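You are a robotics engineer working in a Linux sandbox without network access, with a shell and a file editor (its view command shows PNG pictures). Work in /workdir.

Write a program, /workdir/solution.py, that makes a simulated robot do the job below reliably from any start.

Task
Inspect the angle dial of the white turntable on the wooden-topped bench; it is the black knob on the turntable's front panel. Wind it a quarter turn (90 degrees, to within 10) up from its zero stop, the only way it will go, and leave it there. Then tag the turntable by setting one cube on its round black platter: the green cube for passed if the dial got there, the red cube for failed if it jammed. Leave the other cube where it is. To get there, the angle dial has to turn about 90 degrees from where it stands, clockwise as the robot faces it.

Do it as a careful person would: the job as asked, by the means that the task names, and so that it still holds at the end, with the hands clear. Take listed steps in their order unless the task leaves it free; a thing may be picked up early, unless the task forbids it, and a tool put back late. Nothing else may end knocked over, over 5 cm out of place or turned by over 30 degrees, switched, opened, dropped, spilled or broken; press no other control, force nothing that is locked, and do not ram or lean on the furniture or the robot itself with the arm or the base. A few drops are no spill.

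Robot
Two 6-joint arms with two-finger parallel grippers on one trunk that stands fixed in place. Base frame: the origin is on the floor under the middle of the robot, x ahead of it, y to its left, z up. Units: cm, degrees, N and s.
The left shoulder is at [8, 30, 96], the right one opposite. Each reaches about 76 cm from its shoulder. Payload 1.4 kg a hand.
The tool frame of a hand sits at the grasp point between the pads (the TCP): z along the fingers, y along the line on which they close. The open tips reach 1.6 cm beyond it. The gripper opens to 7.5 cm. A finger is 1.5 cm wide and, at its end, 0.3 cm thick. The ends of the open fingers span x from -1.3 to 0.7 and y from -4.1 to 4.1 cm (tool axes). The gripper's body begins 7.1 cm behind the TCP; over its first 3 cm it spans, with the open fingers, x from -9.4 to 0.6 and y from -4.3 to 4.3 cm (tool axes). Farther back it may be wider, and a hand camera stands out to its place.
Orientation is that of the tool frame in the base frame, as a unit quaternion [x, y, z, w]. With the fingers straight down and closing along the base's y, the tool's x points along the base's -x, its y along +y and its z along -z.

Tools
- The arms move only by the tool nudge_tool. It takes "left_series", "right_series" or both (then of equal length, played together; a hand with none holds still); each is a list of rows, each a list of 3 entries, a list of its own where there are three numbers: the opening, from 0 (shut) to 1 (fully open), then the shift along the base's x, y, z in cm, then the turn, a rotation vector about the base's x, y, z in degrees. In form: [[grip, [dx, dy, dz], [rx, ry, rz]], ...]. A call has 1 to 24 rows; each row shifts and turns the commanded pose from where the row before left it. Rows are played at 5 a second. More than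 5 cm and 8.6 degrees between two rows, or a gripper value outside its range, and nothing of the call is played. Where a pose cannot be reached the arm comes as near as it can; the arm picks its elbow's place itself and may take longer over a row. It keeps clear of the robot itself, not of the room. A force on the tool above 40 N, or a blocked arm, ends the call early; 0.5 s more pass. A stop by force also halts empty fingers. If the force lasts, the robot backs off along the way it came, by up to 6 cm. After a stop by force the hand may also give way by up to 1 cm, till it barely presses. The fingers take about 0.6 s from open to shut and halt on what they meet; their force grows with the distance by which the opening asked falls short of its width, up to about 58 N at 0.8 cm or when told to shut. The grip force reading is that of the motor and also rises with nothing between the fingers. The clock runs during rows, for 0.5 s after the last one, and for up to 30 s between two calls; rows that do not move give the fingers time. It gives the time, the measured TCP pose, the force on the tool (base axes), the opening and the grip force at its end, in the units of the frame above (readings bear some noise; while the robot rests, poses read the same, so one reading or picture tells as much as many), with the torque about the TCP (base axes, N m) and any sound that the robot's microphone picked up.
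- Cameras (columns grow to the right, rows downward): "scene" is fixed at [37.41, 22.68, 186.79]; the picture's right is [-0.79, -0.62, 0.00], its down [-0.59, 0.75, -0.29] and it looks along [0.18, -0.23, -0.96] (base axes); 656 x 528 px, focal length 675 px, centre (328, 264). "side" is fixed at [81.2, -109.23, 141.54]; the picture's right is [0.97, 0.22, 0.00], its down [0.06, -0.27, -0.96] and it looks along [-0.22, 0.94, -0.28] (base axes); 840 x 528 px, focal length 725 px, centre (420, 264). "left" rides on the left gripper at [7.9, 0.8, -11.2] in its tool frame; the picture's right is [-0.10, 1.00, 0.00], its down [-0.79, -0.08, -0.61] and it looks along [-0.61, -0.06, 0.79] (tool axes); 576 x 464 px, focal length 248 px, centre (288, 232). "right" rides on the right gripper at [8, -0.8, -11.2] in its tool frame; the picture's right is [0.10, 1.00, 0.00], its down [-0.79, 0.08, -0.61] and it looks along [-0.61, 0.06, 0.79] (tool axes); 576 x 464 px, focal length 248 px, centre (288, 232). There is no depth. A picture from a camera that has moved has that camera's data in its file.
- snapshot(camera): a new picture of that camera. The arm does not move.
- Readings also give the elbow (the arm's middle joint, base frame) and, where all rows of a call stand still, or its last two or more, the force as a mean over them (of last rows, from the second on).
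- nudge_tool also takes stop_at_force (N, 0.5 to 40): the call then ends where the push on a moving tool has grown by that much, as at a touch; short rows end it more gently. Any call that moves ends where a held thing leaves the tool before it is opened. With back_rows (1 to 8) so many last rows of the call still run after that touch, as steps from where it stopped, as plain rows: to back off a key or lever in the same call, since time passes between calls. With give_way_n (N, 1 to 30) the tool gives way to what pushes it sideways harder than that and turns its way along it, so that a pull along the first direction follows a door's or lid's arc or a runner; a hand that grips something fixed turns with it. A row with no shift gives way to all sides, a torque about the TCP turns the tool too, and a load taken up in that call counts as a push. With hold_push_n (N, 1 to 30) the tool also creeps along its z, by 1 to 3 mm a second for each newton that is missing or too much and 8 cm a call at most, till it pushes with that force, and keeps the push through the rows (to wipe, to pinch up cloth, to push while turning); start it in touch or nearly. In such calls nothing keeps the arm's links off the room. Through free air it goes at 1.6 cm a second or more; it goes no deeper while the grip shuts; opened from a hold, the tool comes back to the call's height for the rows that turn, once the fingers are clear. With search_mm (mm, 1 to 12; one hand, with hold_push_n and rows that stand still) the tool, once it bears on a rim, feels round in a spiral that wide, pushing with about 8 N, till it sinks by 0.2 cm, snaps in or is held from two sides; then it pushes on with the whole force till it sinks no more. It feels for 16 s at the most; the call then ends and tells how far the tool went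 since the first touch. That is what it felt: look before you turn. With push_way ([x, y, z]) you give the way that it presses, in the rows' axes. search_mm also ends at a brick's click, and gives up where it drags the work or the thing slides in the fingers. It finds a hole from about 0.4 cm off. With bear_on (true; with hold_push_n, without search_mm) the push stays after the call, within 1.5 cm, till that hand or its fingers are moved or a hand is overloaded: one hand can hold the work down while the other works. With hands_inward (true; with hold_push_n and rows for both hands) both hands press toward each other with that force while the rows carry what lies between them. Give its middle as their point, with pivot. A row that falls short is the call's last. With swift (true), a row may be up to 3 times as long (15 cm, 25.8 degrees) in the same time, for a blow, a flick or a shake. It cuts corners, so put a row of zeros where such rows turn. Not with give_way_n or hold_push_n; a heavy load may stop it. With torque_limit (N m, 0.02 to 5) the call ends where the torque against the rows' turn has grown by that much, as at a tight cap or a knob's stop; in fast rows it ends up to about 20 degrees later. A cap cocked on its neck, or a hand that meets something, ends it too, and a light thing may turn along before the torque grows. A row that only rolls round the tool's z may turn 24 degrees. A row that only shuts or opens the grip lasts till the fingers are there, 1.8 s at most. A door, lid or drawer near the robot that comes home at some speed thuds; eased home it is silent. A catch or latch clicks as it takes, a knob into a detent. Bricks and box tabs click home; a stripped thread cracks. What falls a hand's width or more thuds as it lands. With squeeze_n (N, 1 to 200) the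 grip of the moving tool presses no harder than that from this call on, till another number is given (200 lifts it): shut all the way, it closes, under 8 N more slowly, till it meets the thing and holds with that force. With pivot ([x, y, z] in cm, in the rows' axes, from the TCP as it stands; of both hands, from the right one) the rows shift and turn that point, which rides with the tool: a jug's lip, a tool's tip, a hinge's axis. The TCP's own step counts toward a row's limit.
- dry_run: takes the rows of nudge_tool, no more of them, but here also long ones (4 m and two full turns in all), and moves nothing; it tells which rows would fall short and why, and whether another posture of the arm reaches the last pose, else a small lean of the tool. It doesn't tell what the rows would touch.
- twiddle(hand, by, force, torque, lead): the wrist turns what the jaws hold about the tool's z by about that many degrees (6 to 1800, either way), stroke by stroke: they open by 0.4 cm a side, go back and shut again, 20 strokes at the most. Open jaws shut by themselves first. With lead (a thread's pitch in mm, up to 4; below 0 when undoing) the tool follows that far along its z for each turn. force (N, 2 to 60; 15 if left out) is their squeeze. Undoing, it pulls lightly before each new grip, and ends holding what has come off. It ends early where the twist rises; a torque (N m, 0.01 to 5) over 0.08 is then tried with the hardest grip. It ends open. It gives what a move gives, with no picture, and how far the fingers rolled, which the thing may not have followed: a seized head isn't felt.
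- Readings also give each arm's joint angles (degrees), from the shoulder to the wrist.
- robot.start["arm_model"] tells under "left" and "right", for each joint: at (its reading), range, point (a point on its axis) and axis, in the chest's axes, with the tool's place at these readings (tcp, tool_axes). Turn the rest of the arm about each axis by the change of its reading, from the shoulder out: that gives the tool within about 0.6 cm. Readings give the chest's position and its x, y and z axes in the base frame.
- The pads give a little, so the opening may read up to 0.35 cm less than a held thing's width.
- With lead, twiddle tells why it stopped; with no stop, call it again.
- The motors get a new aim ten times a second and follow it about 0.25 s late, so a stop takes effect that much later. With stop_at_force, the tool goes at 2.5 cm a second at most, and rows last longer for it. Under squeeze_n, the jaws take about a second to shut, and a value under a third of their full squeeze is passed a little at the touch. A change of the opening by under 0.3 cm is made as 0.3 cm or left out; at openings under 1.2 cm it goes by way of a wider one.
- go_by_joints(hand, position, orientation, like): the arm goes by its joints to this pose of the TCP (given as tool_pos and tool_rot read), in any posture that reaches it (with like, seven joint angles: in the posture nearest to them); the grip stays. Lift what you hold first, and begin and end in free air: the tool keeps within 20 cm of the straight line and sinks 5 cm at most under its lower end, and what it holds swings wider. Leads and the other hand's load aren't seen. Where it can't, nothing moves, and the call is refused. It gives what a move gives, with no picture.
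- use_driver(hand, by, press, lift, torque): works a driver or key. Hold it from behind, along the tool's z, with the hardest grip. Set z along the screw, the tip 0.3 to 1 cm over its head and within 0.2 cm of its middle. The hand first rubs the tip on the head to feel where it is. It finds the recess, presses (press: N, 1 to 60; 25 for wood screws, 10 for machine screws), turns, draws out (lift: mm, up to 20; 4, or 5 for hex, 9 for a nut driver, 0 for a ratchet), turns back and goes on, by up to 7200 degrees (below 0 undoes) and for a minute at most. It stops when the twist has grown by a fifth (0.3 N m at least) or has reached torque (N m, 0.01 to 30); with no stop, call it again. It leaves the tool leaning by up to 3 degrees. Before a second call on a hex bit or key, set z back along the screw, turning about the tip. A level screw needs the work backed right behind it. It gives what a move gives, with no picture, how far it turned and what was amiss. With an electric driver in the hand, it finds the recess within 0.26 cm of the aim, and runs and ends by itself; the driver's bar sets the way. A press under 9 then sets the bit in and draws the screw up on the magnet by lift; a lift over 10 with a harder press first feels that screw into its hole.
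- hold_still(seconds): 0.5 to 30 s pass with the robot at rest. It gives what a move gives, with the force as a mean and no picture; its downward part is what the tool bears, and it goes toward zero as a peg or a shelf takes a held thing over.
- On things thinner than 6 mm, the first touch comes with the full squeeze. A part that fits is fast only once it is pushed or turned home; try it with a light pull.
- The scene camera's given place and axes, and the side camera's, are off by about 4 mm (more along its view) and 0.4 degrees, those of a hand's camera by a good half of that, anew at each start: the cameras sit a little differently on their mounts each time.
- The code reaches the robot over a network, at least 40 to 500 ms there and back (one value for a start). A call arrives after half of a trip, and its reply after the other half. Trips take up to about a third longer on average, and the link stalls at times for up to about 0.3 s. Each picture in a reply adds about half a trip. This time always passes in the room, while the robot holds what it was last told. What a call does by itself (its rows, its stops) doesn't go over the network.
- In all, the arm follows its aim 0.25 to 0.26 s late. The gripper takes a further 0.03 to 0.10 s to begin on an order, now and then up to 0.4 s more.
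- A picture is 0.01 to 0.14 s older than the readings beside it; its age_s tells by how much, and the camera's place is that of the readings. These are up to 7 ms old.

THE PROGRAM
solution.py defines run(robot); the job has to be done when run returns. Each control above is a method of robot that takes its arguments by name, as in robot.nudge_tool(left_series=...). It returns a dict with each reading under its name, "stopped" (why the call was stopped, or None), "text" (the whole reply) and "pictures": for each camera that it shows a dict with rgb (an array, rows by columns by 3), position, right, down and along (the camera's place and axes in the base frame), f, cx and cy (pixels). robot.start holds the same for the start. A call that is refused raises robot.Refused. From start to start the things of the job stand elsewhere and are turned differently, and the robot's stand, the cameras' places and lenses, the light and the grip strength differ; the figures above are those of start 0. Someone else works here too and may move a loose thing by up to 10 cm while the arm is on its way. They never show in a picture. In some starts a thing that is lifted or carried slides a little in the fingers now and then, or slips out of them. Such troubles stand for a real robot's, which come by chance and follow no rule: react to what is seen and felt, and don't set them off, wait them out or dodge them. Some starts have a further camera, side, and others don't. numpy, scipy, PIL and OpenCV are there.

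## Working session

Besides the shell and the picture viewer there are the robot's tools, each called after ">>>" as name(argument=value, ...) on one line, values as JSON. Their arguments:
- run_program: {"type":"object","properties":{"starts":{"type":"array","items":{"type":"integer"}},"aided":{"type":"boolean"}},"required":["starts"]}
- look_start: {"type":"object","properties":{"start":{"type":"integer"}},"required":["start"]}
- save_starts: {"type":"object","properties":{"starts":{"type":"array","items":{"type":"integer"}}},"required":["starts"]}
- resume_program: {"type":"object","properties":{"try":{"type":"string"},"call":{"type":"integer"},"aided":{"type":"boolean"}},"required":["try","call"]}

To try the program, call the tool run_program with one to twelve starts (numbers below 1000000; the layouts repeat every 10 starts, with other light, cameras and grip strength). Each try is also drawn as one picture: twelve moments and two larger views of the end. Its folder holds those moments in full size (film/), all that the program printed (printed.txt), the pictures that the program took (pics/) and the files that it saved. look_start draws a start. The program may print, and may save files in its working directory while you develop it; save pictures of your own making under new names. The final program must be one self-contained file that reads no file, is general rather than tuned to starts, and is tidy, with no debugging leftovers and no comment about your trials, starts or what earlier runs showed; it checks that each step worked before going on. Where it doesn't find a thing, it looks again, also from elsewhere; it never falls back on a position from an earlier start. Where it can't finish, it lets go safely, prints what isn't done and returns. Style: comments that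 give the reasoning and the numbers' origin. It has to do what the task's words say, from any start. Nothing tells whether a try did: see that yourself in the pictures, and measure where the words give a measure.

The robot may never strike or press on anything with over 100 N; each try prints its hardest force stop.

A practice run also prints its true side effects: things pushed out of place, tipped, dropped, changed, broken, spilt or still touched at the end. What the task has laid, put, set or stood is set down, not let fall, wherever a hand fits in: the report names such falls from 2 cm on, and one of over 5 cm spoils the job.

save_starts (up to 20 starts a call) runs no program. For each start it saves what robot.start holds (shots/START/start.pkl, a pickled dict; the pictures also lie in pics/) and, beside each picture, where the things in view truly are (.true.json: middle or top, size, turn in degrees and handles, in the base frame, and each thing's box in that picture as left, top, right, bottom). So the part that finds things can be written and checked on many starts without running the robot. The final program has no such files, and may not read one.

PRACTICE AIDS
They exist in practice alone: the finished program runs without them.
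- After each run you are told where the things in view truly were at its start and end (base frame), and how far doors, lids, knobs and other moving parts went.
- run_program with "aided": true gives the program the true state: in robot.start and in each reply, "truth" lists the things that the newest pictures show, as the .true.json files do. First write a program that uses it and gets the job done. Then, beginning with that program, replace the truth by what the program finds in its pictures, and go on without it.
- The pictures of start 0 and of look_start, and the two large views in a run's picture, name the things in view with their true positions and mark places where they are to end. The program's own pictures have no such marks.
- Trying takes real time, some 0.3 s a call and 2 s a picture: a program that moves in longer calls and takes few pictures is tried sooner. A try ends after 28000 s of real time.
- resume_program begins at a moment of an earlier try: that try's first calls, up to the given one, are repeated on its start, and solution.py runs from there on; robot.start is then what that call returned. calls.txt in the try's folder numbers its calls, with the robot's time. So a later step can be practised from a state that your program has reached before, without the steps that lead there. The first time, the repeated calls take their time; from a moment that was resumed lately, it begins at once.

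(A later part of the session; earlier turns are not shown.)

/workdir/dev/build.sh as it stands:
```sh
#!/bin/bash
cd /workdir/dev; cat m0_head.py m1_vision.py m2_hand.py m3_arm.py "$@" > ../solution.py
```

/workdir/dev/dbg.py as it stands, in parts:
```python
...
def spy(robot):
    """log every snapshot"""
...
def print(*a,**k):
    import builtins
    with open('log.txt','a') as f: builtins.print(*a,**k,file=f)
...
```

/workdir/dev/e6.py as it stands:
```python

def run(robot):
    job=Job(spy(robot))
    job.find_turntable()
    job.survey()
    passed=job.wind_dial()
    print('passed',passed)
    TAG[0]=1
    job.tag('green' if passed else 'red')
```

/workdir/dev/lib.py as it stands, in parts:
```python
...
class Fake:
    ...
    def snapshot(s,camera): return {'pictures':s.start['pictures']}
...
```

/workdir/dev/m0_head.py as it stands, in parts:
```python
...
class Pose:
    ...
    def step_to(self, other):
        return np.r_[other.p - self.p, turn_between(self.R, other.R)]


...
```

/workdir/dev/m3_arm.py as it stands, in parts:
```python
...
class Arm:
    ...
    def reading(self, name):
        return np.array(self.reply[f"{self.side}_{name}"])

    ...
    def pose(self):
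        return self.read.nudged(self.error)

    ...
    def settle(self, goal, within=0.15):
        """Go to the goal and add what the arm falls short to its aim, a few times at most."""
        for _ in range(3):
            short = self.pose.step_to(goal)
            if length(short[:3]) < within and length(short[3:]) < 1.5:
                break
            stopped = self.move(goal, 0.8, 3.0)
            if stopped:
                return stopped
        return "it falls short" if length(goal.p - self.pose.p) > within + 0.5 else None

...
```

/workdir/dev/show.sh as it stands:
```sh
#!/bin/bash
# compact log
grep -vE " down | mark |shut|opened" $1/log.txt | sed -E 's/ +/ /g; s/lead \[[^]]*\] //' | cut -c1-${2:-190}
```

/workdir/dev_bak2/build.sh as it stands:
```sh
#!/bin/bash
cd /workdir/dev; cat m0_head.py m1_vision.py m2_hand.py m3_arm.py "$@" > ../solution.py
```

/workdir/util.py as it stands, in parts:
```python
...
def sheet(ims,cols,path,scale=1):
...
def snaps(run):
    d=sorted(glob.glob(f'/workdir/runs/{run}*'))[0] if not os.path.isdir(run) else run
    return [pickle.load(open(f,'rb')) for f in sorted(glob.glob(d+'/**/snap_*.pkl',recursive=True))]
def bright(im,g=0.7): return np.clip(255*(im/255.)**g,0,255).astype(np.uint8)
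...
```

>>> run_program(starts=[80,81,83,85,86,89,92,94], aided=true)

```text
start 80: the program ran to its end; ended at 45 s after 33 calls; force stops 0; side effects: none; picture: runs/015_start80/film.png
truly, at the start (base frame, cm): angle dial middle [60.0, 13.8, 93.1], turned to -0.0 degrees (shut 0.0, open 120.0); cube middle [62.0, -11.1, 92.5], turned 20.0 degrees; turntable top top [74.8, 6.0, 98.3], turned -180.0 degrees; cube middle [58.8, -26.0, 92.5], turned -180.0 degrees; battery pack middle [59.6, -36.0, 94.0], turned -87.0 degrees; turntable start button middle [61.3, -2.7, 93.8], slid to -0.0 (shut 0.0, open 0.2); battery charger middle [77.8, -30.0, 92.1], turned -90.0 degrees; kitchen scale tare button middle [64.4, -62.8, 91.9], slid to -0.0 (shut 0.0, open 0.2); kitchen scale middle [72.8, -57.0, 90.9], turned -88.0 degrees; turntable platter middle [74.8, 6.0, 97.8], turned to 0.0 degrees (shut 0.0, open 360.0)
truly, at the end (base frame, cm): angle dial middle [60.0, 13.8, 93.1], turned to -0.0 degrees (shut 0.0, open 120.0); cube middle [69.8, 3.8, 100.8], turned 16.0 degrees; turntable top top [74.8, 6.0, 98.3], turned -180.0 degrees; cube middle [58.8, -26.0, 92.5], turned -180.0 degrees; battery pack middle [59.6, -36.0, 94.0], turned -87.0 degrees
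truly, parts that move: angle dial turns from 0 (shut) to 120 (open) degrees: -0 at the start, -0 to -0 on the way, -0 at the end; turntable start button slides from 0 (shut) to 2 (open) mm: -0 at the start, -0 to -0 on the way, -0 at the end; kitchen scale tare button slides from 0 (shut) to 2 (open) mm: -0 at the start, -0 to -0 on the way, -0 at the end; turntable platter turns from 0 (shut) to 360 (open) degrees: 0 at the start, 0 to 0 on the way, 0 at the end; left instrument bench drawer slides from 0 (shut) to 415 (open) mm: 0 at the start, 0 to 0 on the way, 0 at the end; zero button slides from 0 (shut) to 2 (open) mm: -0 at the start, -0 to -0 on the way, -0 at the end; force probe slides from 0 (shut) to 100 (open) mm: -0 at the start, -0 to -0 on the way, -0 at the end; press lever turns from 0 (shut) to 90 (open) degrees: -0 at the start, -0 to -0 on the way, -0 at the end

start 81: the program ran to its end; ended at 53 s after 38 calls; force stops 0; side effects: none; picture: runs/015_start81/film.png
truly, at the start (base frame, cm): angle dial middle [48.6, -36.2, 93.1], turned to -0.0 degrees (shut 0.0, open 120.0); cube middle [32.1, -62.2, 92.5], turned 111.0 degrees; turntable top top [53.6, -52.2, 98.3], turned 135.0 degrees; cube middle [19.7, -68.0, 92.5], turned 135.0 degrees; turntable start button middle [37.9, -48.8, 93.8], slid to -0.0 (shut 0.0, open 0.2); battery pack middle [13.2, -75.6, 94.0], turned -132.0 degrees; battery charger middle [30.3, -79.8, 92.1], turned -135.0 degrees; turntable platter middle [53.6, -52.2, 97.8], turned to 0.0 degrees (shut 0.0, open 360.0); left instrument bench drawer middle [47.6, -57.6, 77.7], slid to 0.0 (shut 0.0, open 41.5); kitchen scale middle [7.6, -95.3, 90.9], turned -133.0 degrees; battery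 charger cord middle [40.8, -89.9, 90.9]
truly, at the end (base frame, cm): angle dial middle [48.6, -36.2, 93.1], turned to -0.0 degrees (shut 0.0, open 120.0); cube middle [53.8, -52.6, 100.8], turned 155.0 degrees; turntable top top [53.6, -52.2, 98.3], turned 135.0 degrees; turntable start button middle [37.9, -48.8, 93.8], slid to -0.0 (shut 0.0, open 0.2); turntable platter middle [53.6, -52.2, 97.8], turned to -0.0 degrees (shut 0.0, open 360.0); cube middle [19.7, -68.0, 92.5], turned 135.0 degrees; left instrument bench drawer middle [47.6, -57.6, 77.7], slid to 0.0 (shut 0.0, open 41.5)
truly, parts that move: angle dial turns from 0 (shut) to 120 (open) degrees: -0 at the start, -0 to -0 on the way, -0 at the end; turntable start button slides from 0 (shut) to 2 (open) mm: -0 at the start, -0 to -0 on the way, -0 at the end; turntable platter turns from 0 (shut) to 360 (open) degrees: 0 at the start, 0 to 0 on the way, -0 at the end; left instrument bench drawer slides from 0 (shut) to 415 (open) mm: 0 at the start, 0 to 0 on the way, 0 at the end; zero button slides from 0 (shut) to 2 (open) mm: -0 at the start, -0 to -0 on the way, -0 at the end; press lever turns from 0 (shut) to 90 (open) degrees: -0 at the start, -0 to -0 on the way, -0 at the end; force probe slides from 0 (shut) to 100 (open) mm: -0 at the start, -0 to -0 on the way, -0 at the end; force gauge switch turns from -18 (shut) to 18 (open) degrees: -18 at the start, -18 to -18 on the way, -18 at the end

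start 83: the program ran to its end; ended at 46 s after 35 calls; force stops 0; side effects: none; picture: runs/015_start83/film.png
truly, at the start (base frame, cm): angle dial middle [60.0, 13.8, 93.1], turned to -0.0 degrees (shut 0.0, open 120.0); cube middle [62.3, -16.3, 92.5], turned 100.0 degrees; turntable top top [74.8, 6.0, 98.3], turned -180.0 degrees; cube middle [58.8, -26.0, 92.5], turned -180.0 degrees; battery pack middle [59.6, -36.0, 94.0], turned -87.0 degrees; turntable start button middle [61.3, -2.7, 93.8], slid to -0.0 (shut 0.0, open 0.2); battery charger middle [77.8, -30.0, 92.1], turned -90.0 degrees; kitchen scale tare button middle [64.4, -62.8, 91.9], slid to -0.0 (shut 0.0, open 0.2); kitchen scale middle [72.8, -57.0, 90.9], turned -88.0 degrees; turntable platter middle [74.8, 6.0, 97.8], turned to 0.0 degrees (shut 0.0, open 360.0)
truly, at the end (base frame, cm): angle dial middle [60.0, 13.8, 93.1], turned to -0.0 degrees (shut 0.0, open 120.0); cube middle [70.6, 3.4, 100.8], turned 105.0 degrees; turntable top top [74.8, 6.0, 98.3], turned 180.0 degrees; cube middle [58.8, -26.0, 92.5], turned -180.0 degrees; battery pack middle [59.6, -36.0, 94.0], turned -87.0 degrees
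truly, parts that move: angle dial turns from 0 (shut) to 120 (open) degrees: -0 at the start, -0 to -0 on the way, -0 at the end; turntable start button slides from 0 (shut) to 2 (open) mm: -0 at the start, -0 to -0 on the way, -0 at the end; kitchen scale tare button slides from 0 (shut) to 2 (open) mm: -0 at the start, -0 to -0 on the way, -0 at the end; turntable platter turns from 0 (shut) to 360 (open) degrees: 0 at the start, 0 to 0 on the way, -0 at the end; left instrument bench drawer slides from 0 (shut) to 415 (open) mm: 0 at the start, 0 to 0 on the way, 0 at the end; zero button slides from 0 (shut) to 2 (open) mm: -0 at the start, -0 to -0 on the way, -0 at the end; press lever turns from 0 (shut) to 90 (open) degrees: -0 at the start, -0 to -0 on the way, -0 at the end; force probe slides from 0 (shut) to 100 (open) mm: -0 at the start, -0 to -0 on the way, -0 at the end

start 85: the program ran to its end; ended at 54 s after 36 calls; force stops 0; side effects: none; picture: runs/015_start85/film.png
truly, at the start (base frame, cm): angle dial middle [48.6, -29.1, 93.1], turned to -0.0 degrees (shut 0.0, open 120.0); cube middle [34.2, -54.0, 92.5], turned -82.0 degrees; turntable top top [53.6, -45.1, 98.3], turned 135.0 degrees; turntable start button middle [37.9, -41.7, 93.8], slid to -0.0 (shut 0.0, open 0.2); left instrument bench drawer middle [47.6, -50.6, 77.7], slid to 0.0 (shut 0.0, open 41.5); cube middle [19.4, -56.2, 92.5], turned 135.0 degrees; turntable platter middle [53.6, -45.1, 97.8], turned to 0.0 degrees (shut 0.0, open 360.0); battery pack middle [12.9, -63.9, 94.0], turned -132.0 degrees; battery charger middle [30.3, -72.7, 92.1], turned -135.0 degrees
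truly, at the end (base frame, cm): angle dial middle [48.6, -29.1, 93.1], turned to -0.0 degrees (shut 0.0, open 120.0); cube middle [53.9, -45.1, 100.8], turned -109.0 degrees; turntable top top [53.6, -45.1, 98.3], turned 135.0 degrees; turntable start button middle [37.9, -41.7, 93.8], slid to -0.0 (shut 0.0, open 0.2); cube middle [19.4, -56.2, 92.5], turned 135.0 degrees; turntable platter middle [53.6, -45.1, 97.8], turned to -0.0 degrees (shut 0.0, open 360.0); battery pack middle [12.9, -63.9, 94.0], turned -132.0 degrees; left instrument bench drawer middle [47.6, -50.6, 77.7], slid to 0.0 (shut 0.0, open 41.5); battery charger middle [30.3, -72.7, 92.1], turned -135.0 degrees
truly, parts that move: angle dial turns from 0 (shut) to 120 (open) degrees: -0 at the start, -0 to -0 on the way, -0 at the end; turntable start button slides from 0 (shut) to 2 (open) mm: -0 at the start, -0 to -0 on the way, -0 at the end; left instrument bench drawer slides from 0 (shut) to 415 (open) mm: 0 at the start, 0 to 0 on the way, 0 at the end; turntable platter turns from 0 (shut) to 360 (open) degrees: 0 at the start, 0 to 0 on the way, -0 at the end; zero button slides from 0 (shut) to 2 (open) mm: -0 at the start, -0 to -0 on the way, -0 at the end; press lever turns from 0 (shut) to 90 (open) degrees: -0 at the start, -0 to -0 on the way, -0 at the end; force probe slides from 0 (shut) to 100 (open) mm: -0 at the start, -0 to -0 on the way, -0 at the end; force gauge switch turns from -18 (shut) to 18 (open) degrees: -18 at the start, -18 to -18 on the way, -18 at the end

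start 86: the program ran to its end; ended at 47 s after 39 calls; force stops 0; side effects: none; picture: runs/015_start86/film.png
truly, at the start (base frame, cm): angle dial middle [60.0, 3.8, 93.1], turned to -0.0 degrees (shut 0.0, open 120.0); cube middle [64.8, -26.1, 92.5], turned -20.0 degrees; turntable top top [74.8, -4.0, 98.3], turned -180.0 degrees; cube middle [62.0, -41.9, 92.5], turned -180.0 degrees; turntable start button middle [61.3, -12.7, 93.8], slid to -0.0 (shut 0.0, open 0.2); battery pack middle [62.8, -51.9, 94.0], turned -87.0 degrees; battery charger middle [77.8, -40.0, 92.1], turned -90.0 degrees; left instrument bench drawer middle [74.4, -12.1, 77.7], slid to 0.0 (shut 0.0, open 41.5); turntable platter middle [74.8, -4.0, 97.8], turned to 0.0 degrees (shut 0.0, open 360.0)
truly, at the end (base frame, cm): angle dial middle [60.0, 3.8, 93.1], turned to -0.0 degrees (shut 0.0, open 120.0); cube middle [71.8, -5.0, 100.8], turned 9.0 degrees; turntable top top [74.8, -4.0, 98.3], turned -180.0 degrees; cube middle [62.0, -41.9, 92.5], turned -180.0 degrees
truly, parts that move: angle dial turns from 0 (shut) to 120 (open) degrees: -0 at the start, -0 to -0 on the way, -0 at the end; turntable start button slides from 0 (shut) to 2 (open) mm: -0 at the start, -0 to -0 on the way, -0 at the end; left instrument bench drawer slides from 0 (shut) to 415 (open) mm: 0 at the start, 0 to 0 on the way, 0 at the end; turntable platter turns from 0 (shut) to 360 (open) degrees: 0 at the start, 0 to 0 on the way, 0 at the end; zero button slides from 0 (shut) to 2 (open) mm: -0 at the start, -0 to -0 on the way, -0 at the end; press lever turns from 0 (shut) to 90 (open) degrees: -0 at the start, -0 to -0 on the way, -0 at the end; force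 probe slides from 0 (shut) to 100 (open) mm: -0 at the start, -0 to -0 on the way, -0 at the end; force gauge switch turns from -18 (shut) to 18 (open) degrees: -18 at the start, -18 to -18 on the way, -18 at the end

start 89: the program ran to its end; ended at 93 s after 66 calls; force stops 0; side effects: none; picture: runs/015_start89/film.png
truly, at the start (base frame, cm): angle dial middle [60.0, 13.8, 93.1], turned to -0.0 degrees (shut 0.0, open 120.0); cube middle [64.1, -17.5, 92.5], turned 53.0 degrees; turntable top top [74.8, 6.0, 98.3], turned -180.0 degrees; cube middle [62.0, -28.5, 92.5], turned -180.0 degrees; battery pack middle [62.8, -38.5, 94.0], turned -87.0 degrees; turntable start button middle [61.3, -2.7, 93.8], slid to -0.0 (shut 0.0, open 0.2); battery charger middle [77.8, -30.0, 92.1], turned -90.0 degrees; kitchen scale middle [72.8, -57.0, 90.9], turned -88.0 degrees; turntable platter middle [74.8, 6.0, 97.8], turned to 0.0 degrees (shut 0.0, open 360.0)
truly, at the end (base frame, cm): angle dial middle [60.0, 13.8, 93.1], turned to -0.0 degrees (shut 0.0, open 120.0); cube middle [71.1, 4.2, 100.8], turned 102.0 degrees; turntable top top [74.8, 6.0, 98.3], turned -180.0 degrees; cube middle [62.0, -28.5, 92.5], turned -180.0 degrees; battery pack middle [62.8, -38.5, 94.0], turned -87.0 degrees
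truly, parts that move: angle dial turns from 0 (shut) to 120 (open) degrees: -0 at the start, -0 to -0 on the way, -0 at the end; turntable start button slides from 0 (shut) to 2 (open) mm: -0 at the start, -0 to -0 on the way, -0 at the end; turntable platter turns from 0 (shut) to 360 (open) degrees: 0 at the start, 0 to 0 on the way, 0 at the end; left instrument bench drawer slides from 0 (shut) to 415 (open) mm: 0 at the start, 0 to 0 on the way, 0 at the end; zero button slides from 0 (shut) to 2 (open) mm: -0 at the start, -0 to -0 on the way, -0 at the end; press lever turns from 0 (shut) to 90 (open) degrees: -0 at the start, -0 to -0 on the way, -0 at the end; force probe slides from 0 (shut) to 100 (open) mm: -0 at the start, -0 to -0 on the way, -0 at the end; force gauge switch turns from -18 (shut) to 18 (open) degrees: -18 at the start, -18 to -18 on the way, -18 at the end

start 92: the program ran to its end; ended at 58 s after 36 calls; force stops 0; side effects: none; picture: runs/015_start92/film.png
truly, at the start (base frame, cm): angle dial middle [50.0, 8.8, 93.1], turned to -0.0 degrees (shut 0.0, open 120.0); cube middle [56.4, -17.9, 92.5], turned 159.0 degrees; turntable top top [64.8, 1.0, 98.3], turned -180.0 degrees; cube middle [52.0, -27.0, 92.5], turned -180.0 degrees; battery pack middle [52.8, -37.0, 94.0], turned -87.0 degrees; turntable start button middle [51.3, -7.7, 93.8], slid to -0.0 (shut 0.0, open 0.2); battery charger middle [67.8, -35.0, 92.1], turned -90.0 degrees; force probe middle [69.2, 35.0, 113.0], slid to -0.0 (shut 0.0, open 10.0); force gauge switch middle [62.8, 37.2, 119.6], turned to -18.0 degrees (shut -18.0, open 18.0); zero button middle [63.8, 32.9, 119.9], slid to -0.0 (shut 0.0, open 0.2); turntable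 platter middle [64.8, 1.0, 97.8], turned to 0.0 degrees (shut 0.0, open 360.0); left instrument bench drawer middle [64.4, -7.1, 77.7], slid to 0.0 (shut 0.0, open 41.5); kitchen scale tare button middle [54.4, -67.8, 91.9], slid to -0.0 (shut 0.0, open 0.2)
truly, at the end (base frame, cm): angle dial middle [50.0, 8.8, 93.1], turned to -0.0 degrees (shut 0.0, open 120.0); cube middle [64.2, 0.6, 100.8], turned 106.0 degrees; turntable top top [64.8, 1.0, 98.3], turned 180.0 degrees; cube middle [52.0, -27.0, 92.5], turned -180.0 degrees; battery pack middle [52.8, -37.0, 94.0], turned -87.0 degrees; turntable start button middle [51.3, -7.7, 93.8], slid to -0.0 (shut 0.0, open 0.2); force gauge switch middle [62.8, 37.2, 119.6], turned to -18.0 degrees (shut -18.0, open 18.0); zero button middle [63.8, 32.9, 119.9], slid to -0.0 (shut 0.0, open 0.2); battery charger middle [67.8, -35.0, 92.1], turned -90.0 degrees
truly, parts that move: angle dial turns from 0 (shut) to 120 (open) degrees: -0 at the start, -0 to -0 on the way, -0 at the end; turntable start button slides from 0 (shut) to 2 (open) mm: -0 at the start, -0 to -0 on the way, -0 at the end; force probe slides from 0 (shut) to 100 (open) mm: -0 at the start, -0 to -0 on the way, -0 at the end; force gauge switch turns from -18 (shut) to 18 (open) degrees: -18 at the start, -18 to -18 on the way, -18 at the end; zero button slides from 0 (shut) to 2 (open) mm: -0 at the start, -0 to -0 on the way, -0 at the end; turntable platter turns from 0 (shut) to 360 (open) degrees: 0 at the start, 0 to 0 on the way, -0 at the end; left instrument bench drawer slides from 0 (shut) to 415 (open) mm: 0 at the start, 0 to 0 on the way, 0 at the end; kitchen scale tare button slides from 0 (shut) to 2 (open) mm: -0 at the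 start, -0 to -0 on the way, -0 at the end

start 94: the program ran to its end; ended at 58 s after 37 calls; force stops 0; side effects: none; picture: runs/015_start94/film.png
truly, at the start (base frame, cm): angle dial middle [50.0, 8.8, 93.1], turned to -0.0 degrees (shut 0.0, open 120.0); cube middle [56.4, -20.2, 92.5], turned 128.0 degrees; turntable top top [64.8, 1.0, 98.3], turned -180.0 degrees; cube middle [52.0, -27.7, 92.5], turned -180.0 degrees; battery pack middle [52.8, -37.7, 94.0], turned -87.0 degrees; turntable start button middle [51.3, -7.7, 93.8], slid to -0.0 (shut 0.0, open 0.2); battery charger middle [67.8, -35.0, 92.1], turned -90.0 degrees; force probe middle [69.2, 35.0, 113.0], slid to -0.0 (shut 0.0, open 10.0); force gauge switch middle [62.8, 37.2, 119.6], turned to -18.0 degrees (shut -18.0, open 18.0); zero button middle [63.8, 32.9, 119.9], slid to -0.0 (shut 0.0, open 0.2); turntable platter middle [64.8, 1.0, 97.8], turned to 0.0 degrees (shut 0.0, open 360.0); left instrument bench drawer middle [64.4, -7.1, 77.7], slid to 0.0 (shut 0.0, open 41.5)
truly, at the end (base frame, cm): angle dial middle [50.0, 8.8, 93.1], turned to -0.0 degrees (shut 0.0, open 120.0); cube middle [63.9, 0.0, 100.8], turned 118.0 degrees; turntable top top [64.8, 1.0, 98.3], turned 180.0 degrees; cube middle [52.0, -27.7, 92.5], turned -180.0 degrees; battery pack middle [52.8, -37.7, 94.0], turned -87.0 degrees; turntable start button middle [51.3, -7.7, 93.8], slid to -0.0 (shut 0.0, open 0.2); force gauge switch middle [62.8, 37.2, 119.6], turned to -18.0 degrees (shut -18.0, open 18.0); battery charger middle [67.8, -35.0, 92.1], turned -90.0 degrees; zero button middle [63.8, 32.9, 119.9], slid to -0.0 (shut 0.0, open 0.2)
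truly, parts that move: angle dial turns from 0 (shut) to 120 (open) degrees: -0 at the start, -0 to -0 on the way, -0 at the end; turntable start button slides from 0 (shut) to 2 (open) mm: -0 at the start, -0 to -0 on the way, -0 at the end; force probe slides from 0 (shut) to 100 (open) mm: -0 at the start, -0 to -0 on the way, -0 at the end; force gauge switch turns from -18 (shut) to 18 (open) degrees: -18 at the start, -18 to -18 on the way, -18 at the end; zero button slides from 0 (shut) to 2 (open) mm: -0 at the start, -0 to -0 on the way, -0 at the end; turntable platter turns from 0 (shut) to 360 (open) degrees: 0 at the start, 0 to 0 on the way, -0 at the end; left instrument bench drawer slides from 0 (shut) to 415 (open) mm: 0 at the start, 0 to 0 on the way, 0 at the end; press lever turns from 0 (shut) to 90 (open) degrees: -0 at the start, -0 to -0 on the way, -0 at the end
```

```bash
cd /workdir && dev/show.sh runs/015_start89 200 | grep -vE "aligned|in hand"; echo; grep -h "in hand" runs/015_start*/log.txt runs/012_start*/log.txt| python3 -c "
import sys,re,numpy as np
A=np.array([[float(x) for x in re.findall(r'-?[\d.]+',l)] for l in sys.stdin]); print(len(A)); print(A[(np.linalg.norm(A[:,:3],axis=1)>0.5)|(np.linalg.norm(A[:,3:],axis=1)>3)])"; grep -c "Starting over" runs/015*/log.txt
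```

```text
 true [([64.1, -17.5, 92.5], 53.0, 0), ([62.0, -28.5, 92.5], -180.0, 0)]
 true [([64.1, -17.5, 92.5], 53.0, 0), ([62.0, -28.5, 92.5], -180.0, 0)]
 survey ['green', 'red'] {'green': (array([-10.69, -23.43, 2.5 ]), 53), 'red': (array([-12.78, -34.42, 2.5 ]), 0)} 4
plan right cost 24.0 cube [-10.69 -23.43 2.5 ] yaw -25 pitch 12>12 w 7.5 place [-4.77 -2.27 11.5 ] slack [33, 24, 29]
 12.5 r standoff p [ 55.44 -14.53 98.36] err [0. 0. 0. 0. 0. 0.] F [-0.5 -0.2 3. ] w 7.5 0.1 ([64.1, -17.5, 92.5], 53.0, 0)
 true [([64.1, -17.5, 92.5], 53.0, 0), ([62.0, -28.5, 92.5], -180.0, 0)]
 survey ['green', 'red'] {'green': (array([-10.69, -23.43, 2.5 ]), 53), 'red': (array([-12.77, -34.42, 2.5 ]), 0)} 4
 16.6 r cube not seen p [ 61.44 -16.96 94.21] err [-0.22 -0.3 -0.49 1.23 -1.3 -3.29] F [-1.2 1.1 0.4] w 7.5 0.0 ([64.1, -17.5, 92.5], 53.0, 0)
 18.2 r cube not seen p [ 63.3 -17.95 92.86] err [-0.22 -0.3 -0.49 1.23 -1.3 -3.29] F [-5.4 -1.9 0.3] w 7.5 0.1 ([64.1, -17.5, 92.5], 53.0, 0)
 20.3 r gripped p [ 63.51 -17.89 93.11] err [-0.22 -0.3 -0.49 1.23 -1.3 -3.29] F [-4.2 -0.9 0.6] w 4.99 25.9 ([64.2, -17.5, 92.5], 65.0, 0)
 [stopped] stopped in row 8 (right hand): the held thing left the tool; the comma [24.64, 30.15, 100.33] [63.93, -17.37, 99.89]
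Starting over with the cube, as the arm did not get through its move: stopped in row 8 (right hand): the held thing left the tool; the commanded pose is now the measured one.
 true [([64.1, -17.3, 92.5], 73.0, 0), ([62.0, -28.5, 92.5], -180.0, 0)]
 survey ['green', 'red'] {'green': (array([-10.65, -23.24, 2.5 ]), -17), 'red': (array([-12.78, -34.41, 2.5 ]), 0)} 4
plan right cost 15.5 cube [-10.65 -23.24 2.5 ] yaw -17 pitch 20>12 w 7.5 place [-4.77 -2.27 11.5 ] slack [47, 23, 29]
 37.5 r standoff p [ 55.8 -15.81 99.37] err [0. 0. 0. 0. 0. 0.] F [-3.8 -3.1 0.9] w 7.47 0.1 ([64.1, -17.3, 92.5], 73.0, 0)
 true [([64.1, -17.3, 92.5], 73.0, 0), ([62.0, -28.5, 92.5], -180.0, 0)]
 survey ['green', 'red'] {'green': (array([-10.65, -23.25, 2.5 ]), -17), 'red': (array([-12.77, -34.41, 2.5 ]), 0)} 4
Starting over with the cube, as the arm did not get through its move: it falls short.
 true [([64.1, -17.3, 92.5], 73.0, 0), ([62.0, -28.5, 92.5], -180.0, 0)]
 survey ['green', 'red'] {'green': (array([-10.65, -23.25, 2.5 ]), -17), 'red': (array([-12.77, -34.42, 2.5 ]), 0)} 4
plan right cost 24.0 cube [-10.65 -23.25 2.5 ] yaw -5 pitch 12>12 w 7.5 place [-4.77 -2.27 11.5 ] slack [49, 24, 29]
 60.6 r standoff p [ 55. -17.18 98.66] err [0. 0. 0. 0. 0. 0.] F [-0.2 -0.2 2.1] w 7.47 0.0 ([64.1, -17.3, 92.5], 73.0, 0)
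 true [([64.1, -17.3, 92.5], 73.0, 0), ([62.0, -28.5, 92.5], -180.0, 0)]
 survey ['green', 'red'] {'green': (array([-10.65, -23.25, 2.5 ]), -17), 'red': (array([-12.77, -34.42, 2.5 ]), 0)} 4
 64.6 r cube not seen p [ 61.24 -17.83 94.33] err [-0.38 -0.58 -0.59 1.93 0.75 -0.81] F [-5.2 -1.1 1.6] w 7.47 0.0 ([64.1, -17.3, 92.5], 73.0, 0)
 66.3 r cube not seen p [ 63.31 -17.92 92.85] err [-0.38 -0.58 -0.59 1.93 0.75 -0.81] F [-5.4 -1.9 0.9] w 7.47 0.1 ([64.1, -17.3, 92.5], 73.0, 0)
 68.3 r gripped p [ 63.39 -17.94 92.95] err [-0.38 -0.58 -0.59 1.93 0.75 -0.81] F [-3.9 -1.2 1.1] w 5.02 25.0 ([64.2, -17.1, 92.5], 80.0, 0)
 71.1 r carry p [ 63.69 -17.79 103.19] err [-0.38 -0.58 -0.59 1.93 0.75 -0.81] F [-0.2 0.6 -3.6] w 5.02 28.1 ([64.5, -16.9, 102.6], 86.0, 3)
 72.3 r carry p [ 63.67 -17.92 104.47] err [-0.38 -0.58 -0.59 1.93 0.75 -0.81] F [ 1.3 1.1 -1.4] w 5.02 27.7 ([64.5, -17.0, 103.9], 87.0, 2)
 74.2 r carry p [ 65.38 -11.31 106.38] err [-0.38 -0.58 -0.59 1.93 0.75 -0.81] F [-7.4 -2.8 -2.2] w 5.02 28.6 ([66.3, -10.6, 105.8], 91.0, 0)
 76.0 r carry p [ 67.26 -4.19 105.41] err [-0.38 -0.58 -0.59 1.93 0.75 -0.81] F [-10.8 -7.1 -4.6] w 5.02 28.6 ([68.2, -3.4, 104.9], 96.0, 0)
 78.0 r carry p [ 69.32 2.57 105.58] err [-0.38 -0.58 -0.59 1.93 0.75 -0.81] F [-9.7 -5.5 -3.6] w 5.02 28.1 ([70.2, 3.4, 104.9], 100.0, 1)
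 83.7 r eased p [ 70.3 3.07 101.75] err [-0.38 -0.58 -0.59 1.93 0.75 -0.81] F [-14.5 -7.8 -3.4] w 4.99 26.1 ([71.0, 4.1, 101.2], 102.0, 0)
 84.7 r released p [ 70.3 3.1 101.94] err [-0.38 -0.58 -0.59 1.93 0.75 -0.81] F [-5.6 -3.8 -1.6] w 7.5 0.1 ([71.1, 4.2, 100.8], 102.0, 0)
 true [([71.1, 4.2, 100.8], 102.0, 0), ([62.0, -28.5, 92.5], -180.0, 0)]
 survey ['green', 'red'] {'green': (array([-3.7 , -1.85, 10.8 ]), 12), 'red': (array([-12.78, -34.42, 2.5 ]), 0)} 4

68
[[-0.08  0.03 -0.04  3.01  0.46  0.52]
 [-0.42 -0.01  0.54 -0.3  -0.26 -0.51]
 [ 0.44  0.02 -0.78  1.52  1.13  1.46]]
runs/015_start80/log.txt:0
runs/015_start81/log.txt:0
runs/015_start83/log.txt:0
runs/015_start85/log.txt:0
runs/015_start86/log.txt:0
runs/015_start89/log.txt:2
runs/015_start92/log.txt:0
runs/015_start94/log.txt:0
```

```bash
cd /workdir && grep -A8 "  37.5 r standoff" runs/015_start89/log.txt | sed -E 's/ +/ /g' | cut -c1-230; sed -n 20,36p runs/015_start89/calls.txt; cat > dev/e7.py <<'E'

def run(robot):
    r=spy(robot)
    def tr():
        s=r.snapshot(camera='right')
        return [(t['centre'],t['yaw'],t['tilt']) for t in s['truth'] if t['name']=='cube']
    print(tr())
    for rows in ([[0,[0,-0.35,1.0],[0,0,0]]]*6,[[0,[0,-0.2,1.0],[0,0,0]]]*8):
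        a=r.nudge_tool(right_series=rows)
        print(a['t'],a['right_tool_pos'],a['right_gripper_width'],a['right_finger_force'],a['right_ft_force'],tr())
        if a['stopped']: break
E
dev/build.sh dbg.py e7.py
```

```text
 37.5 r standoff p [ 55.8 -15.81 99.37] err [0. 0. 0. 0. 0. 0.] lead [ 0.21 0.27 -0.11 0.12 -0.68 -0.3 ] F [-3.8 -3.1 0.9] w 7.47 0.1 ([64.1, -17.3, 92.5], 73.0, 0)
 true [([64.1, -17.3, 92.5], 73.0, 0), ([62.0, -28.5, 92.5], -180.0, 0)]
 survey ['green', 'red'] {'green': (array([-10.65, -23.25, 2.5 ]), -17), 'red': (array([-12.77, -34.41, 2.5 ]), 0)} 4
 37.5 r aligned p [ 55.5 -17.02 98.87] err [-0.3 -1.21 -0.5 0.93 -0.73 2.12] lead [ 0.21 0.27 -0.11 0.12 -0.68 -0.3 ] F [-3.8 -3.1 0.9] w 7.47 0.1 ([64.1, -17.3, 92.5], 73.0, 0)
 40.1 r aligned p [ 59.5 -15.64 95.99] err [-0.33 -0.56 -0.48 1.39 -0.58 0.73] lead [ 0.36 -0.11 -0.04 0.04 -0.63 -0.51] F [-5.9 -2.1 -0.2] w 7.47 0.0 ([64.1, -17.3, 92.5], 73.0, 0)
 41.6 r aligned p [ 61.58 -17.19 94.58] err [-0.28 -0.43 -0.5 1.23 -1.36 -1.61] lead [ 0.33 -0.01 -0.2 -0.19 -0.19 0.55] F [-5.5 -1.6 0.2] w 7.47 0.0 ([64.1, -17.3, 92.5], 73.0, 0)
 43.3 r aligned p [ 63.59 -17.58 93. ] err [-0.24 -0.36 -0.51 1.23 -1.42 -2.21] lead [ 0.12 -0.15 -0.38 -0.09 0.25 0.49] F [2. 1.1 0.8] w 7.47 0.1 ([64.1, -17.3, 92.5], 73.0, 0)
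Starting over with the cube, as the arm did not get through its move: it falls short.
 true [([64.1, -17.3, 92.5], 73.0, 0), ([62.0, -28.5, 92.5], -180.0, 0)]
20 37.5 s nudge_tool
21 37.6 s snapshot
22 38.1 s snapshot
23 40.1 s nudge_tool
24 40.2 s snapshot
25 41.6 s nudge_tool
26 41.7 s snapshot
27 43.3 s nudge_tool
28 43.4 s snapshot
29 44.4 s nudge_tool
30 45.2 s nudge_tool
31 46.2 s nudge_tool
32 47.0 s nudge_tool
33 49.6 s nudge_tool
34 54.3 s nudge_tool
35 54.4 s snapshot
36 60.6 s nudge_tool
```

>>> resume_program(try="012_start72", call=53, aided=true)

```text
start 72: the program ran to its end; ended at 94 s after 5 calls; force stops 0; side effects: cube green is still touched; picture: runs/016_start72/film.png
truly, at the start (base frame, cm): angle dial middle [50.0, 8.8, 93.1], turned to -0.0 degrees (shut 0.0, open 120.0); cube middle [56.4, -17.9, 92.5], turned 159.0 degrees; turntable top top [64.8, 1.0, 98.3], turned -180.0 degrees; cube middle [52.0, -27.0, 92.5], turned -180.0 degrees; battery pack middle [52.8, -37.0, 94.0], turned -87.0 degrees; turntable start button middle [51.3, -7.7, 93.8], slid to -0.0 (shut 0.0, open 0.2); battery charger middle [67.8, -35.0, 92.1], turned -90.0 degrees; force probe middle [69.2, 35.0, 113.0], slid to -0.0 (shut 0.0, open 10.0); force gauge switch middle [62.8, 37.2, 119.6], turned to -18.0 degrees (shut -18.0, open 18.0); turntable platter middle [64.8, 1.0, 97.8], turned to 0.0 degrees (shut 0.0, open 360.0); zero button middle [63.8, 32.9, 119.9], slid to -0.0 (shut 0.0, open 0.2); left instrument bench drawer middle [64.4, -7.1, 77.7], slid to 0.0 (shut 0.0, open 41.5)
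truly, at the end (base frame, cm): angle dial middle [50.0, 8.8, 93.1], turned to 89.7 degrees (shut 0.0, open 120.0); cube middle [56.8, -21.0, 105.7], turned 136.0 degrees; turntable top top [64.8, 1.0, 98.3], turned -180.0 degrees; cube middle [52.0, -27.0, 92.5], turned -180.0 degrees; turntable start button middle [51.3, -7.7, 93.8], slid to -0.0 (shut 0.0, open 0.2); battery charger middle [67.8, -35.0, 92.1], turned -90.0 degrees; turntable platter middle [64.8, 1.0, 97.8], turned to 0.0 degrees (shut 0.0, open 360.0); battery charger cord middle [82.4, -34.7, 90.9]; turntable cord middle [84.3, -14.5, 90.9]; left instrument bench drawer middle [64.4, -7.1, 77.7], slid to 0.0 (shut 0.0, open 41.5); turntable plug middle [90.6, -22.5, 97.6], turned -90.0 degrees; battery charger plug middle [90.6, -35.5, 97.6], turned -90.0 degrees; force gauge switch middle [62.8, 37.2, 119.6], turned to -18.0 degrees (shut -18.0, open 18.0); zero button middle [63.8, 32.9, 119.9], slid to -0.0 (shut 0.0, open 0.2); kitchen scale middle [62.8, -62.0, 90.9], turned -88.0 degrees
truly, parts that move: angle dial turns from 0 (shut) to 120 (open) degrees: -0 at the start, -0 to 89.7 on the way, 89.7 at the end; turntable start button slides from 0 (shut) to 2 (open) mm: -0 at the start, -0 to -0 on the way, -0 at the end; force probe slides from 0 (shut) to 100 (open) mm: -0 at the start, -0 to -0 on the way, -0 at the end; force gauge switch turns from -18 (shut) to 18 (open) degrees: -18 at the start, -18 to -18 on the way, -18 at the end; turntable platter turns from 0 (shut) to 360 (open) degrees: 0 at the start, 0 to 0 on the way, 0 at the end; zero button slides from 0 (shut) to 2 (open) mm: -0 at the start, -0 to -0 on the way, -0 at the end; left instrument bench drawer slides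 from 0 (shut) to 415 (open) mm: 0 at the start, 0 to 0 on the way, 0 at the end
```

```bash
cd /workdir && cut -c1-300 runs/016_start72/log.txt; python3 -c "
from util import *
S=snaps('runs/015_start89')
print([s['cam'][0] for s in S])
H=[s for s in S if s['cam']!='scene']
sheet([bright(s['rgb'])[::-1,::-1] for s in H[4:8]]+[bright(s['rgb'])[::-1,::-1] for s in H[2:4]],3,'v/a.png')
"
```

```text
[([57.1, -17.6, 92.5], 136.0, 0), ([52.0, -27.0, 92.5], -180.0, 0)]
91.2 [55.88, -20.53, 97.01] 4.96 30.9 [-3.1, 0.4, -5.4] [([56.7, -19.4, 96.3], 136.0, 3), ([52.0, -27.0, 92.5], -180.0, 0)]
94.0 [55.98, -22.13, 106.28] 4.96 30.8 [-6.6, 1.2, -5.2] [([56.8, -21.0, 105.7], 136.0, 1), ([52.0, -27.0, 92.5], -180.0, 0)]
['s', 's', 's', 'r', 'r', 'r', 'r', 's', 's', 'r', 'r', 'r', 'r', 's', 's', 'r', 'r', 'r', 'r', 'r', 'r', 'r', 'r', 'r', 's']
```

View /workdir/v/a.png

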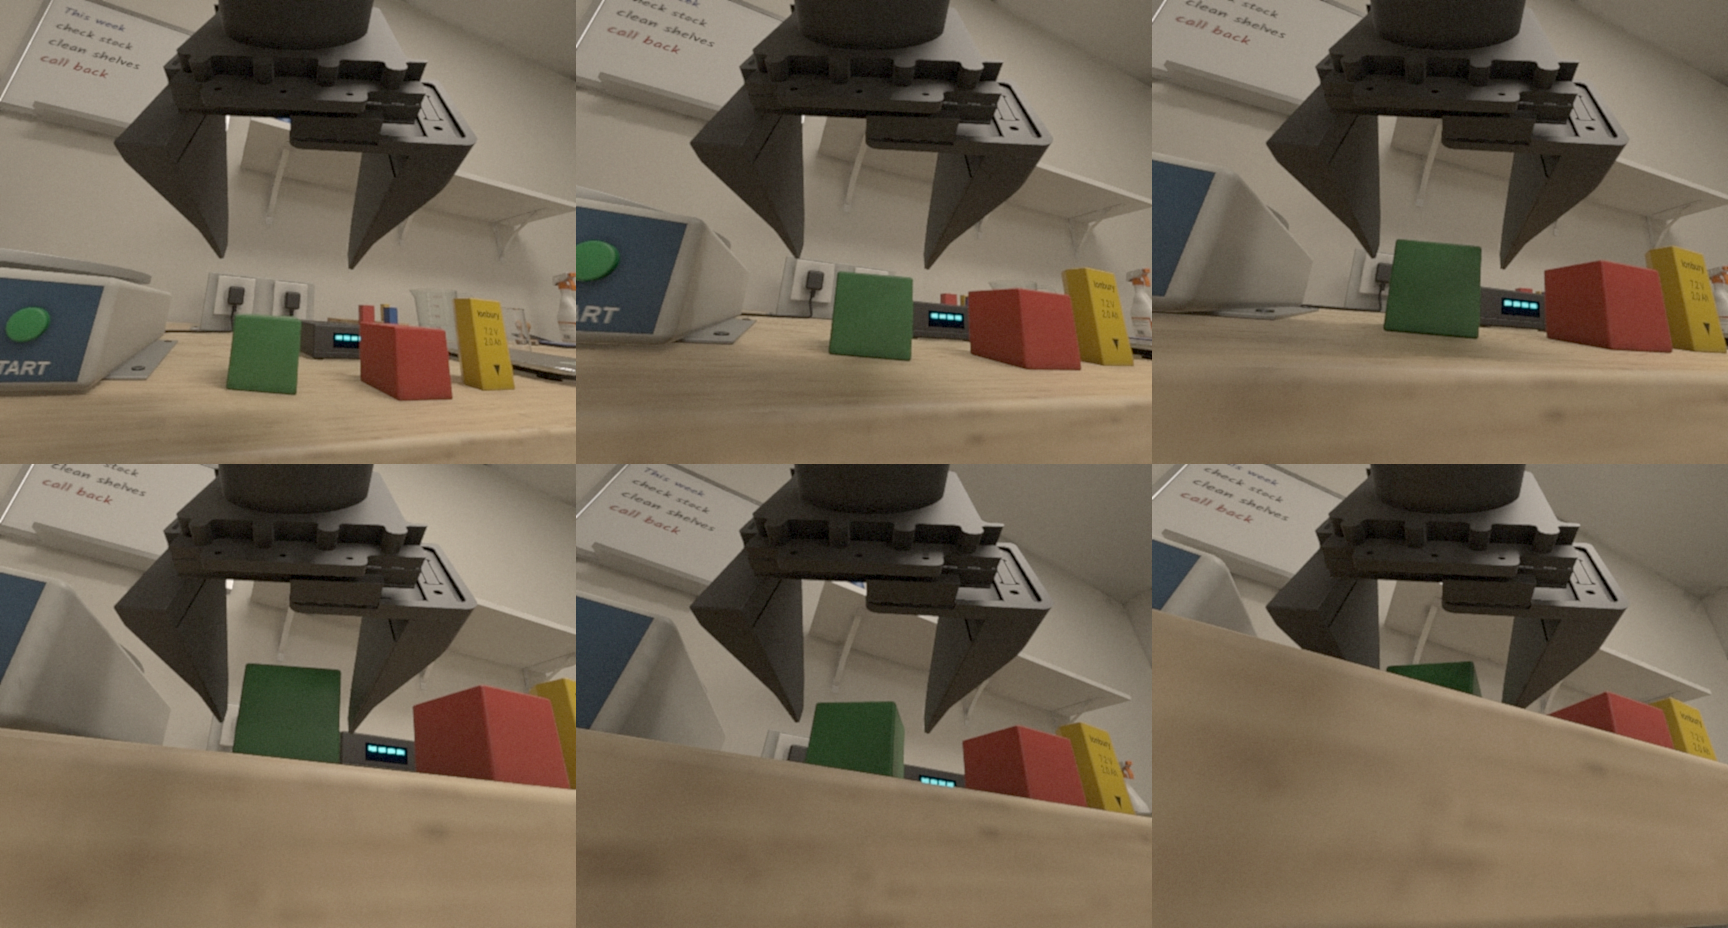

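```bash
cd /workdir && python3 - <<'E'
p='/workdir/dev/m3_arm.py'; s=open(p).read()
s=s.replace('''            short = self.pose.step_to(goal)
''','''            short = self.pose.step_to(goal)
            print('      settle', short, 'lead', self.read.step_to(self.aim), self.reading('ft_force'))
''')
s=s.replace('''        return "it falls short"''','''        print('      settled', self.pose.step_to(goal), 'lead', self.read.step_to(self.aim), self.reading('ft_force'))
        return "it falls short"''')
open(p,'w').write(s)
E
dev/build.sh m4_job.py m5_cube.py dbg.py e6.py
```

```text
(no output)
```

>>> run_program(starts=[89,99,101], aided=true)

```text
start 89: the program ran to its end; ended at 99 s after 70 calls; force stops 0; side effects: none; picture: runs/017_start89/film.png
truly, at the start (base frame, cm): angle dial middle [60.0, 13.8, 93.1], turned to -0.0 degrees (shut 0.0, open 120.0); cube middle [64.1, -17.5, 92.5], turned 53.0 degrees; turntable top top [74.8, 6.0, 98.3], turned -180.0 degrees; cube middle [62.0, -28.5, 92.5], turned -180.0 degrees; battery pack middle [62.8, -38.5, 94.0], turned -87.0 degrees; turntable start button middle [61.3, -2.7, 93.8], slid to -0.0 (shut 0.0, open 0.2); battery charger middle [77.8, -30.0, 92.1], turned -90.0 degrees; kitchen scale middle [72.8, -57.0, 90.9], turned -88.0 degrees; turntable platter middle [74.8, 6.0, 97.8], turned to 0.0 degrees (shut 0.0, open 360.0)
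truly, at the end (base frame, cm): angle dial middle [60.0, 13.8, 93.1], turned to 90.0 degrees (shut 0.0, open 120.0); cube middle [71.0, 4.0, 100.8], turned 105.0 degrees; turntable top top [74.8, 6.0, 98.3], turned -180.0 degrees; cube middle [62.0, -28.5, 92.5], turned -180.0 degrees; battery pack middle [62.8, -38.5, 94.0], turned -87.0 degrees
truly, parts that move: angle dial turns from 0 (shut) to 120 (open) degrees: -0 at the start, -0 to 90 on the way, 90 at the end; turntable start button slides from 0 (shut) to 2 (open) mm: -0 at the start, -0 to -0 on the way, -0 at the end; turntable platter turns from 0 (shut) to 360 (open) degrees: 0 at the start, 0 to 0 on the way, 0 at the end; left instrument bench drawer slides from 0 (shut) to 415 (open) mm: 0 at the start, 0 to 0 on the way, 0 at the end; zero button slides from 0 (shut) to 2 (open) mm: -0 at the start, -0 to -0 on the way, -0 at the end; force probe slides from 0 (shut) to 100 (open) mm: -0 at the start, -0 to -0 on the way, -0 at the end; force gauge switch turns from -18 (shut) to 18 (open) degrees: -18 at the start, -18 to -18 on the way, -18 at the end; press lever turns from 0 (shut) to 90 (open) degrees: -0 at the start, -0 to -0 on the way, -0 at the end

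start 99: the program ran to its end; ended at 92 s after 68 calls; force stops 0; side effects: none; picture: runs/017_start99/film.png
truly, at the start (base frame, cm): angle dial middle [60.0, 13.8, 93.1], turned to -0.0 degrees (shut 0.0, open 120.0); cube middle [64.1, -17.5, 92.5], turned 53.0 degrees; turntable top top [74.8, 6.0, 98.3], turned -180.0 degrees; cube middle [62.0, -28.5, 92.5], turned -180.0 degrees; battery pack middle [62.8, -38.5, 94.0], turned -87.0 degrees; turntable start button middle [61.3, -2.7, 93.8], slid to -0.0 (shut 0.0, open 0.2); battery charger middle [77.8, -30.0, 92.1], turned -90.0 degrees; kitchen scale middle [72.8, -57.0, 90.9], turned -88.0 degrees; turntable platter middle [74.8, 6.0, 97.8], turned to 0.0 degrees (shut 0.0, open 360.0)
truly, at the end (base frame, cm): angle dial middle [60.0, 13.8, 93.1], turned to 90.1 degrees (shut 0.0, open 120.0); cube middle [70.4, 3.6, 100.8], turned 105.0 degrees; turntable top top [74.8, 6.0, 98.3], turned -180.0 degrees; cube middle [62.0, -28.5, 92.5], turned -180.0 degrees; battery pack middle [62.8, -38.5, 94.0], turned -87.0 degrees
truly, parts that move: angle dial turns from 0 (shut) to 120 (open) degrees: -0 at the start, -0 to 90.1 on the way, 90.1 at the end; turntable start button slides from 0 (shut) to 2 (open) mm: -0 at the start, -0 to -0 on the way, -0 at the end; turntable platter turns from 0 (shut) to 360 (open) degrees: 0 at the start, 0 to 0 on the way, 0 at the end; left instrument bench drawer slides from 0 (shut) to 415 (open) mm: 0 at the start, 0 to 0 on the way, 0 at the end; force probe slides from 0 (shut) to 100 (open) mm: -0 at the start, -0 to -0 on the way, -0 at the end; force gauge switch turns from -18 (shut) to 18 (open) degrees: -18 at the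 start, -18 to -18 on the way, -18 at the end; zero button slides from 0 (shut) to 2 (open) mm: -0 at the start, -0 to -0 on the way, -0 at the end; press lever turns from 0 (shut) to 90 (open) degrees: -0 at the start, -0 to -0 on the way, -0 at the end

start 101: the program ran to its end; ended at 108 s after 78 calls; force stops 0; side effects: none; picture: runs/017_start101/film.png
truly, at the start (base frame, cm): angle dial middle [48.6, -36.2, 93.1], turned to -0.0 degrees (shut 0.0, open 120.0); cube middle [32.1, -62.2, 92.5], turned 111.0 degrees; turntable top top [53.6, -52.2, 98.3], turned 135.0 degrees; cube middle [19.7, -68.0, 92.5], turned 135.0 degrees; turntable start button middle [37.9, -48.8, 93.8], slid to -0.0 (shut 0.0, open 0.2); battery pack middle [13.2, -75.6, 94.0], turned -132.0 degrees; battery charger middle [30.3, -79.8, 92.1], turned -135.0 degrees; turntable platter middle [53.6, -52.2, 97.8], turned to 0.0 degrees (shut 0.0, open 360.0); left instrument bench drawer middle [47.6, -57.6, 77.7], slid to 0.0 (shut 0.0, open 41.5); kitchen scale middle [7.6, -95.3, 90.9], turned -133.0 degrees; battery charger cord middle [40.8, -89.9, 90.9]
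truly, at the end (base frame, cm): angle dial middle [48.6, -36.2, 93.1], turned to 91.4 degrees (shut 0.0, open 120.0); cube middle [54.1, -53.1, 100.8], turned 155.0 degrees; turntable top top [53.6, -52.2, 98.3], turned 135.0 degrees; turntable start button middle [37.9, -48.8, 93.8], slid to -0.0 (shut 0.0, open 0.2); turntable platter middle [53.6, -52.2, 97.8], turned to -0.0 degrees (shut 0.0, open 360.0); cube middle [19.7, -68.0, 92.5], turned 135.0 degrees; left instrument bench drawer middle [47.6, -57.6, 77.7], slid to 0.0 (shut 0.0, open 41.5)
truly, parts that move: angle dial turns from 0 (shut) to 120 (open) degrees: -0 at the start, -0 to 91.4 on the way, 91.4 at the end; turntable start button slides from 0 (shut) to 2 (open) mm: -0 at the start, -0 to -0 on the way, -0 at the end; turntable platter turns from 0 (shut) to 360 (open) degrees: 0 at the start, 0 to 0 on the way, -0 at the end; left instrument bench drawer slides from 0 (shut) to 415 (open) mm: 0 at the start, 0 to 0 on the way, 0 at the end; zero button slides from 0 (shut) to 2 (open) mm: -0 at the start, -0 to -0 on the way, -0 at the end; force probe slides from 0 (shut) to 100 (open) mm: -0 at the start, -0 to -0 on the way, -0 at the end; force gauge switch turns from -18 (shut) to 18 (open) degrees: -18 at the start, -18 to -18 on the way, -18 at the end; press lever turns from 0 (shut) to 90 (open) degrees: -0 at the start, -0 to -0 on the way, -0 at the end
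```

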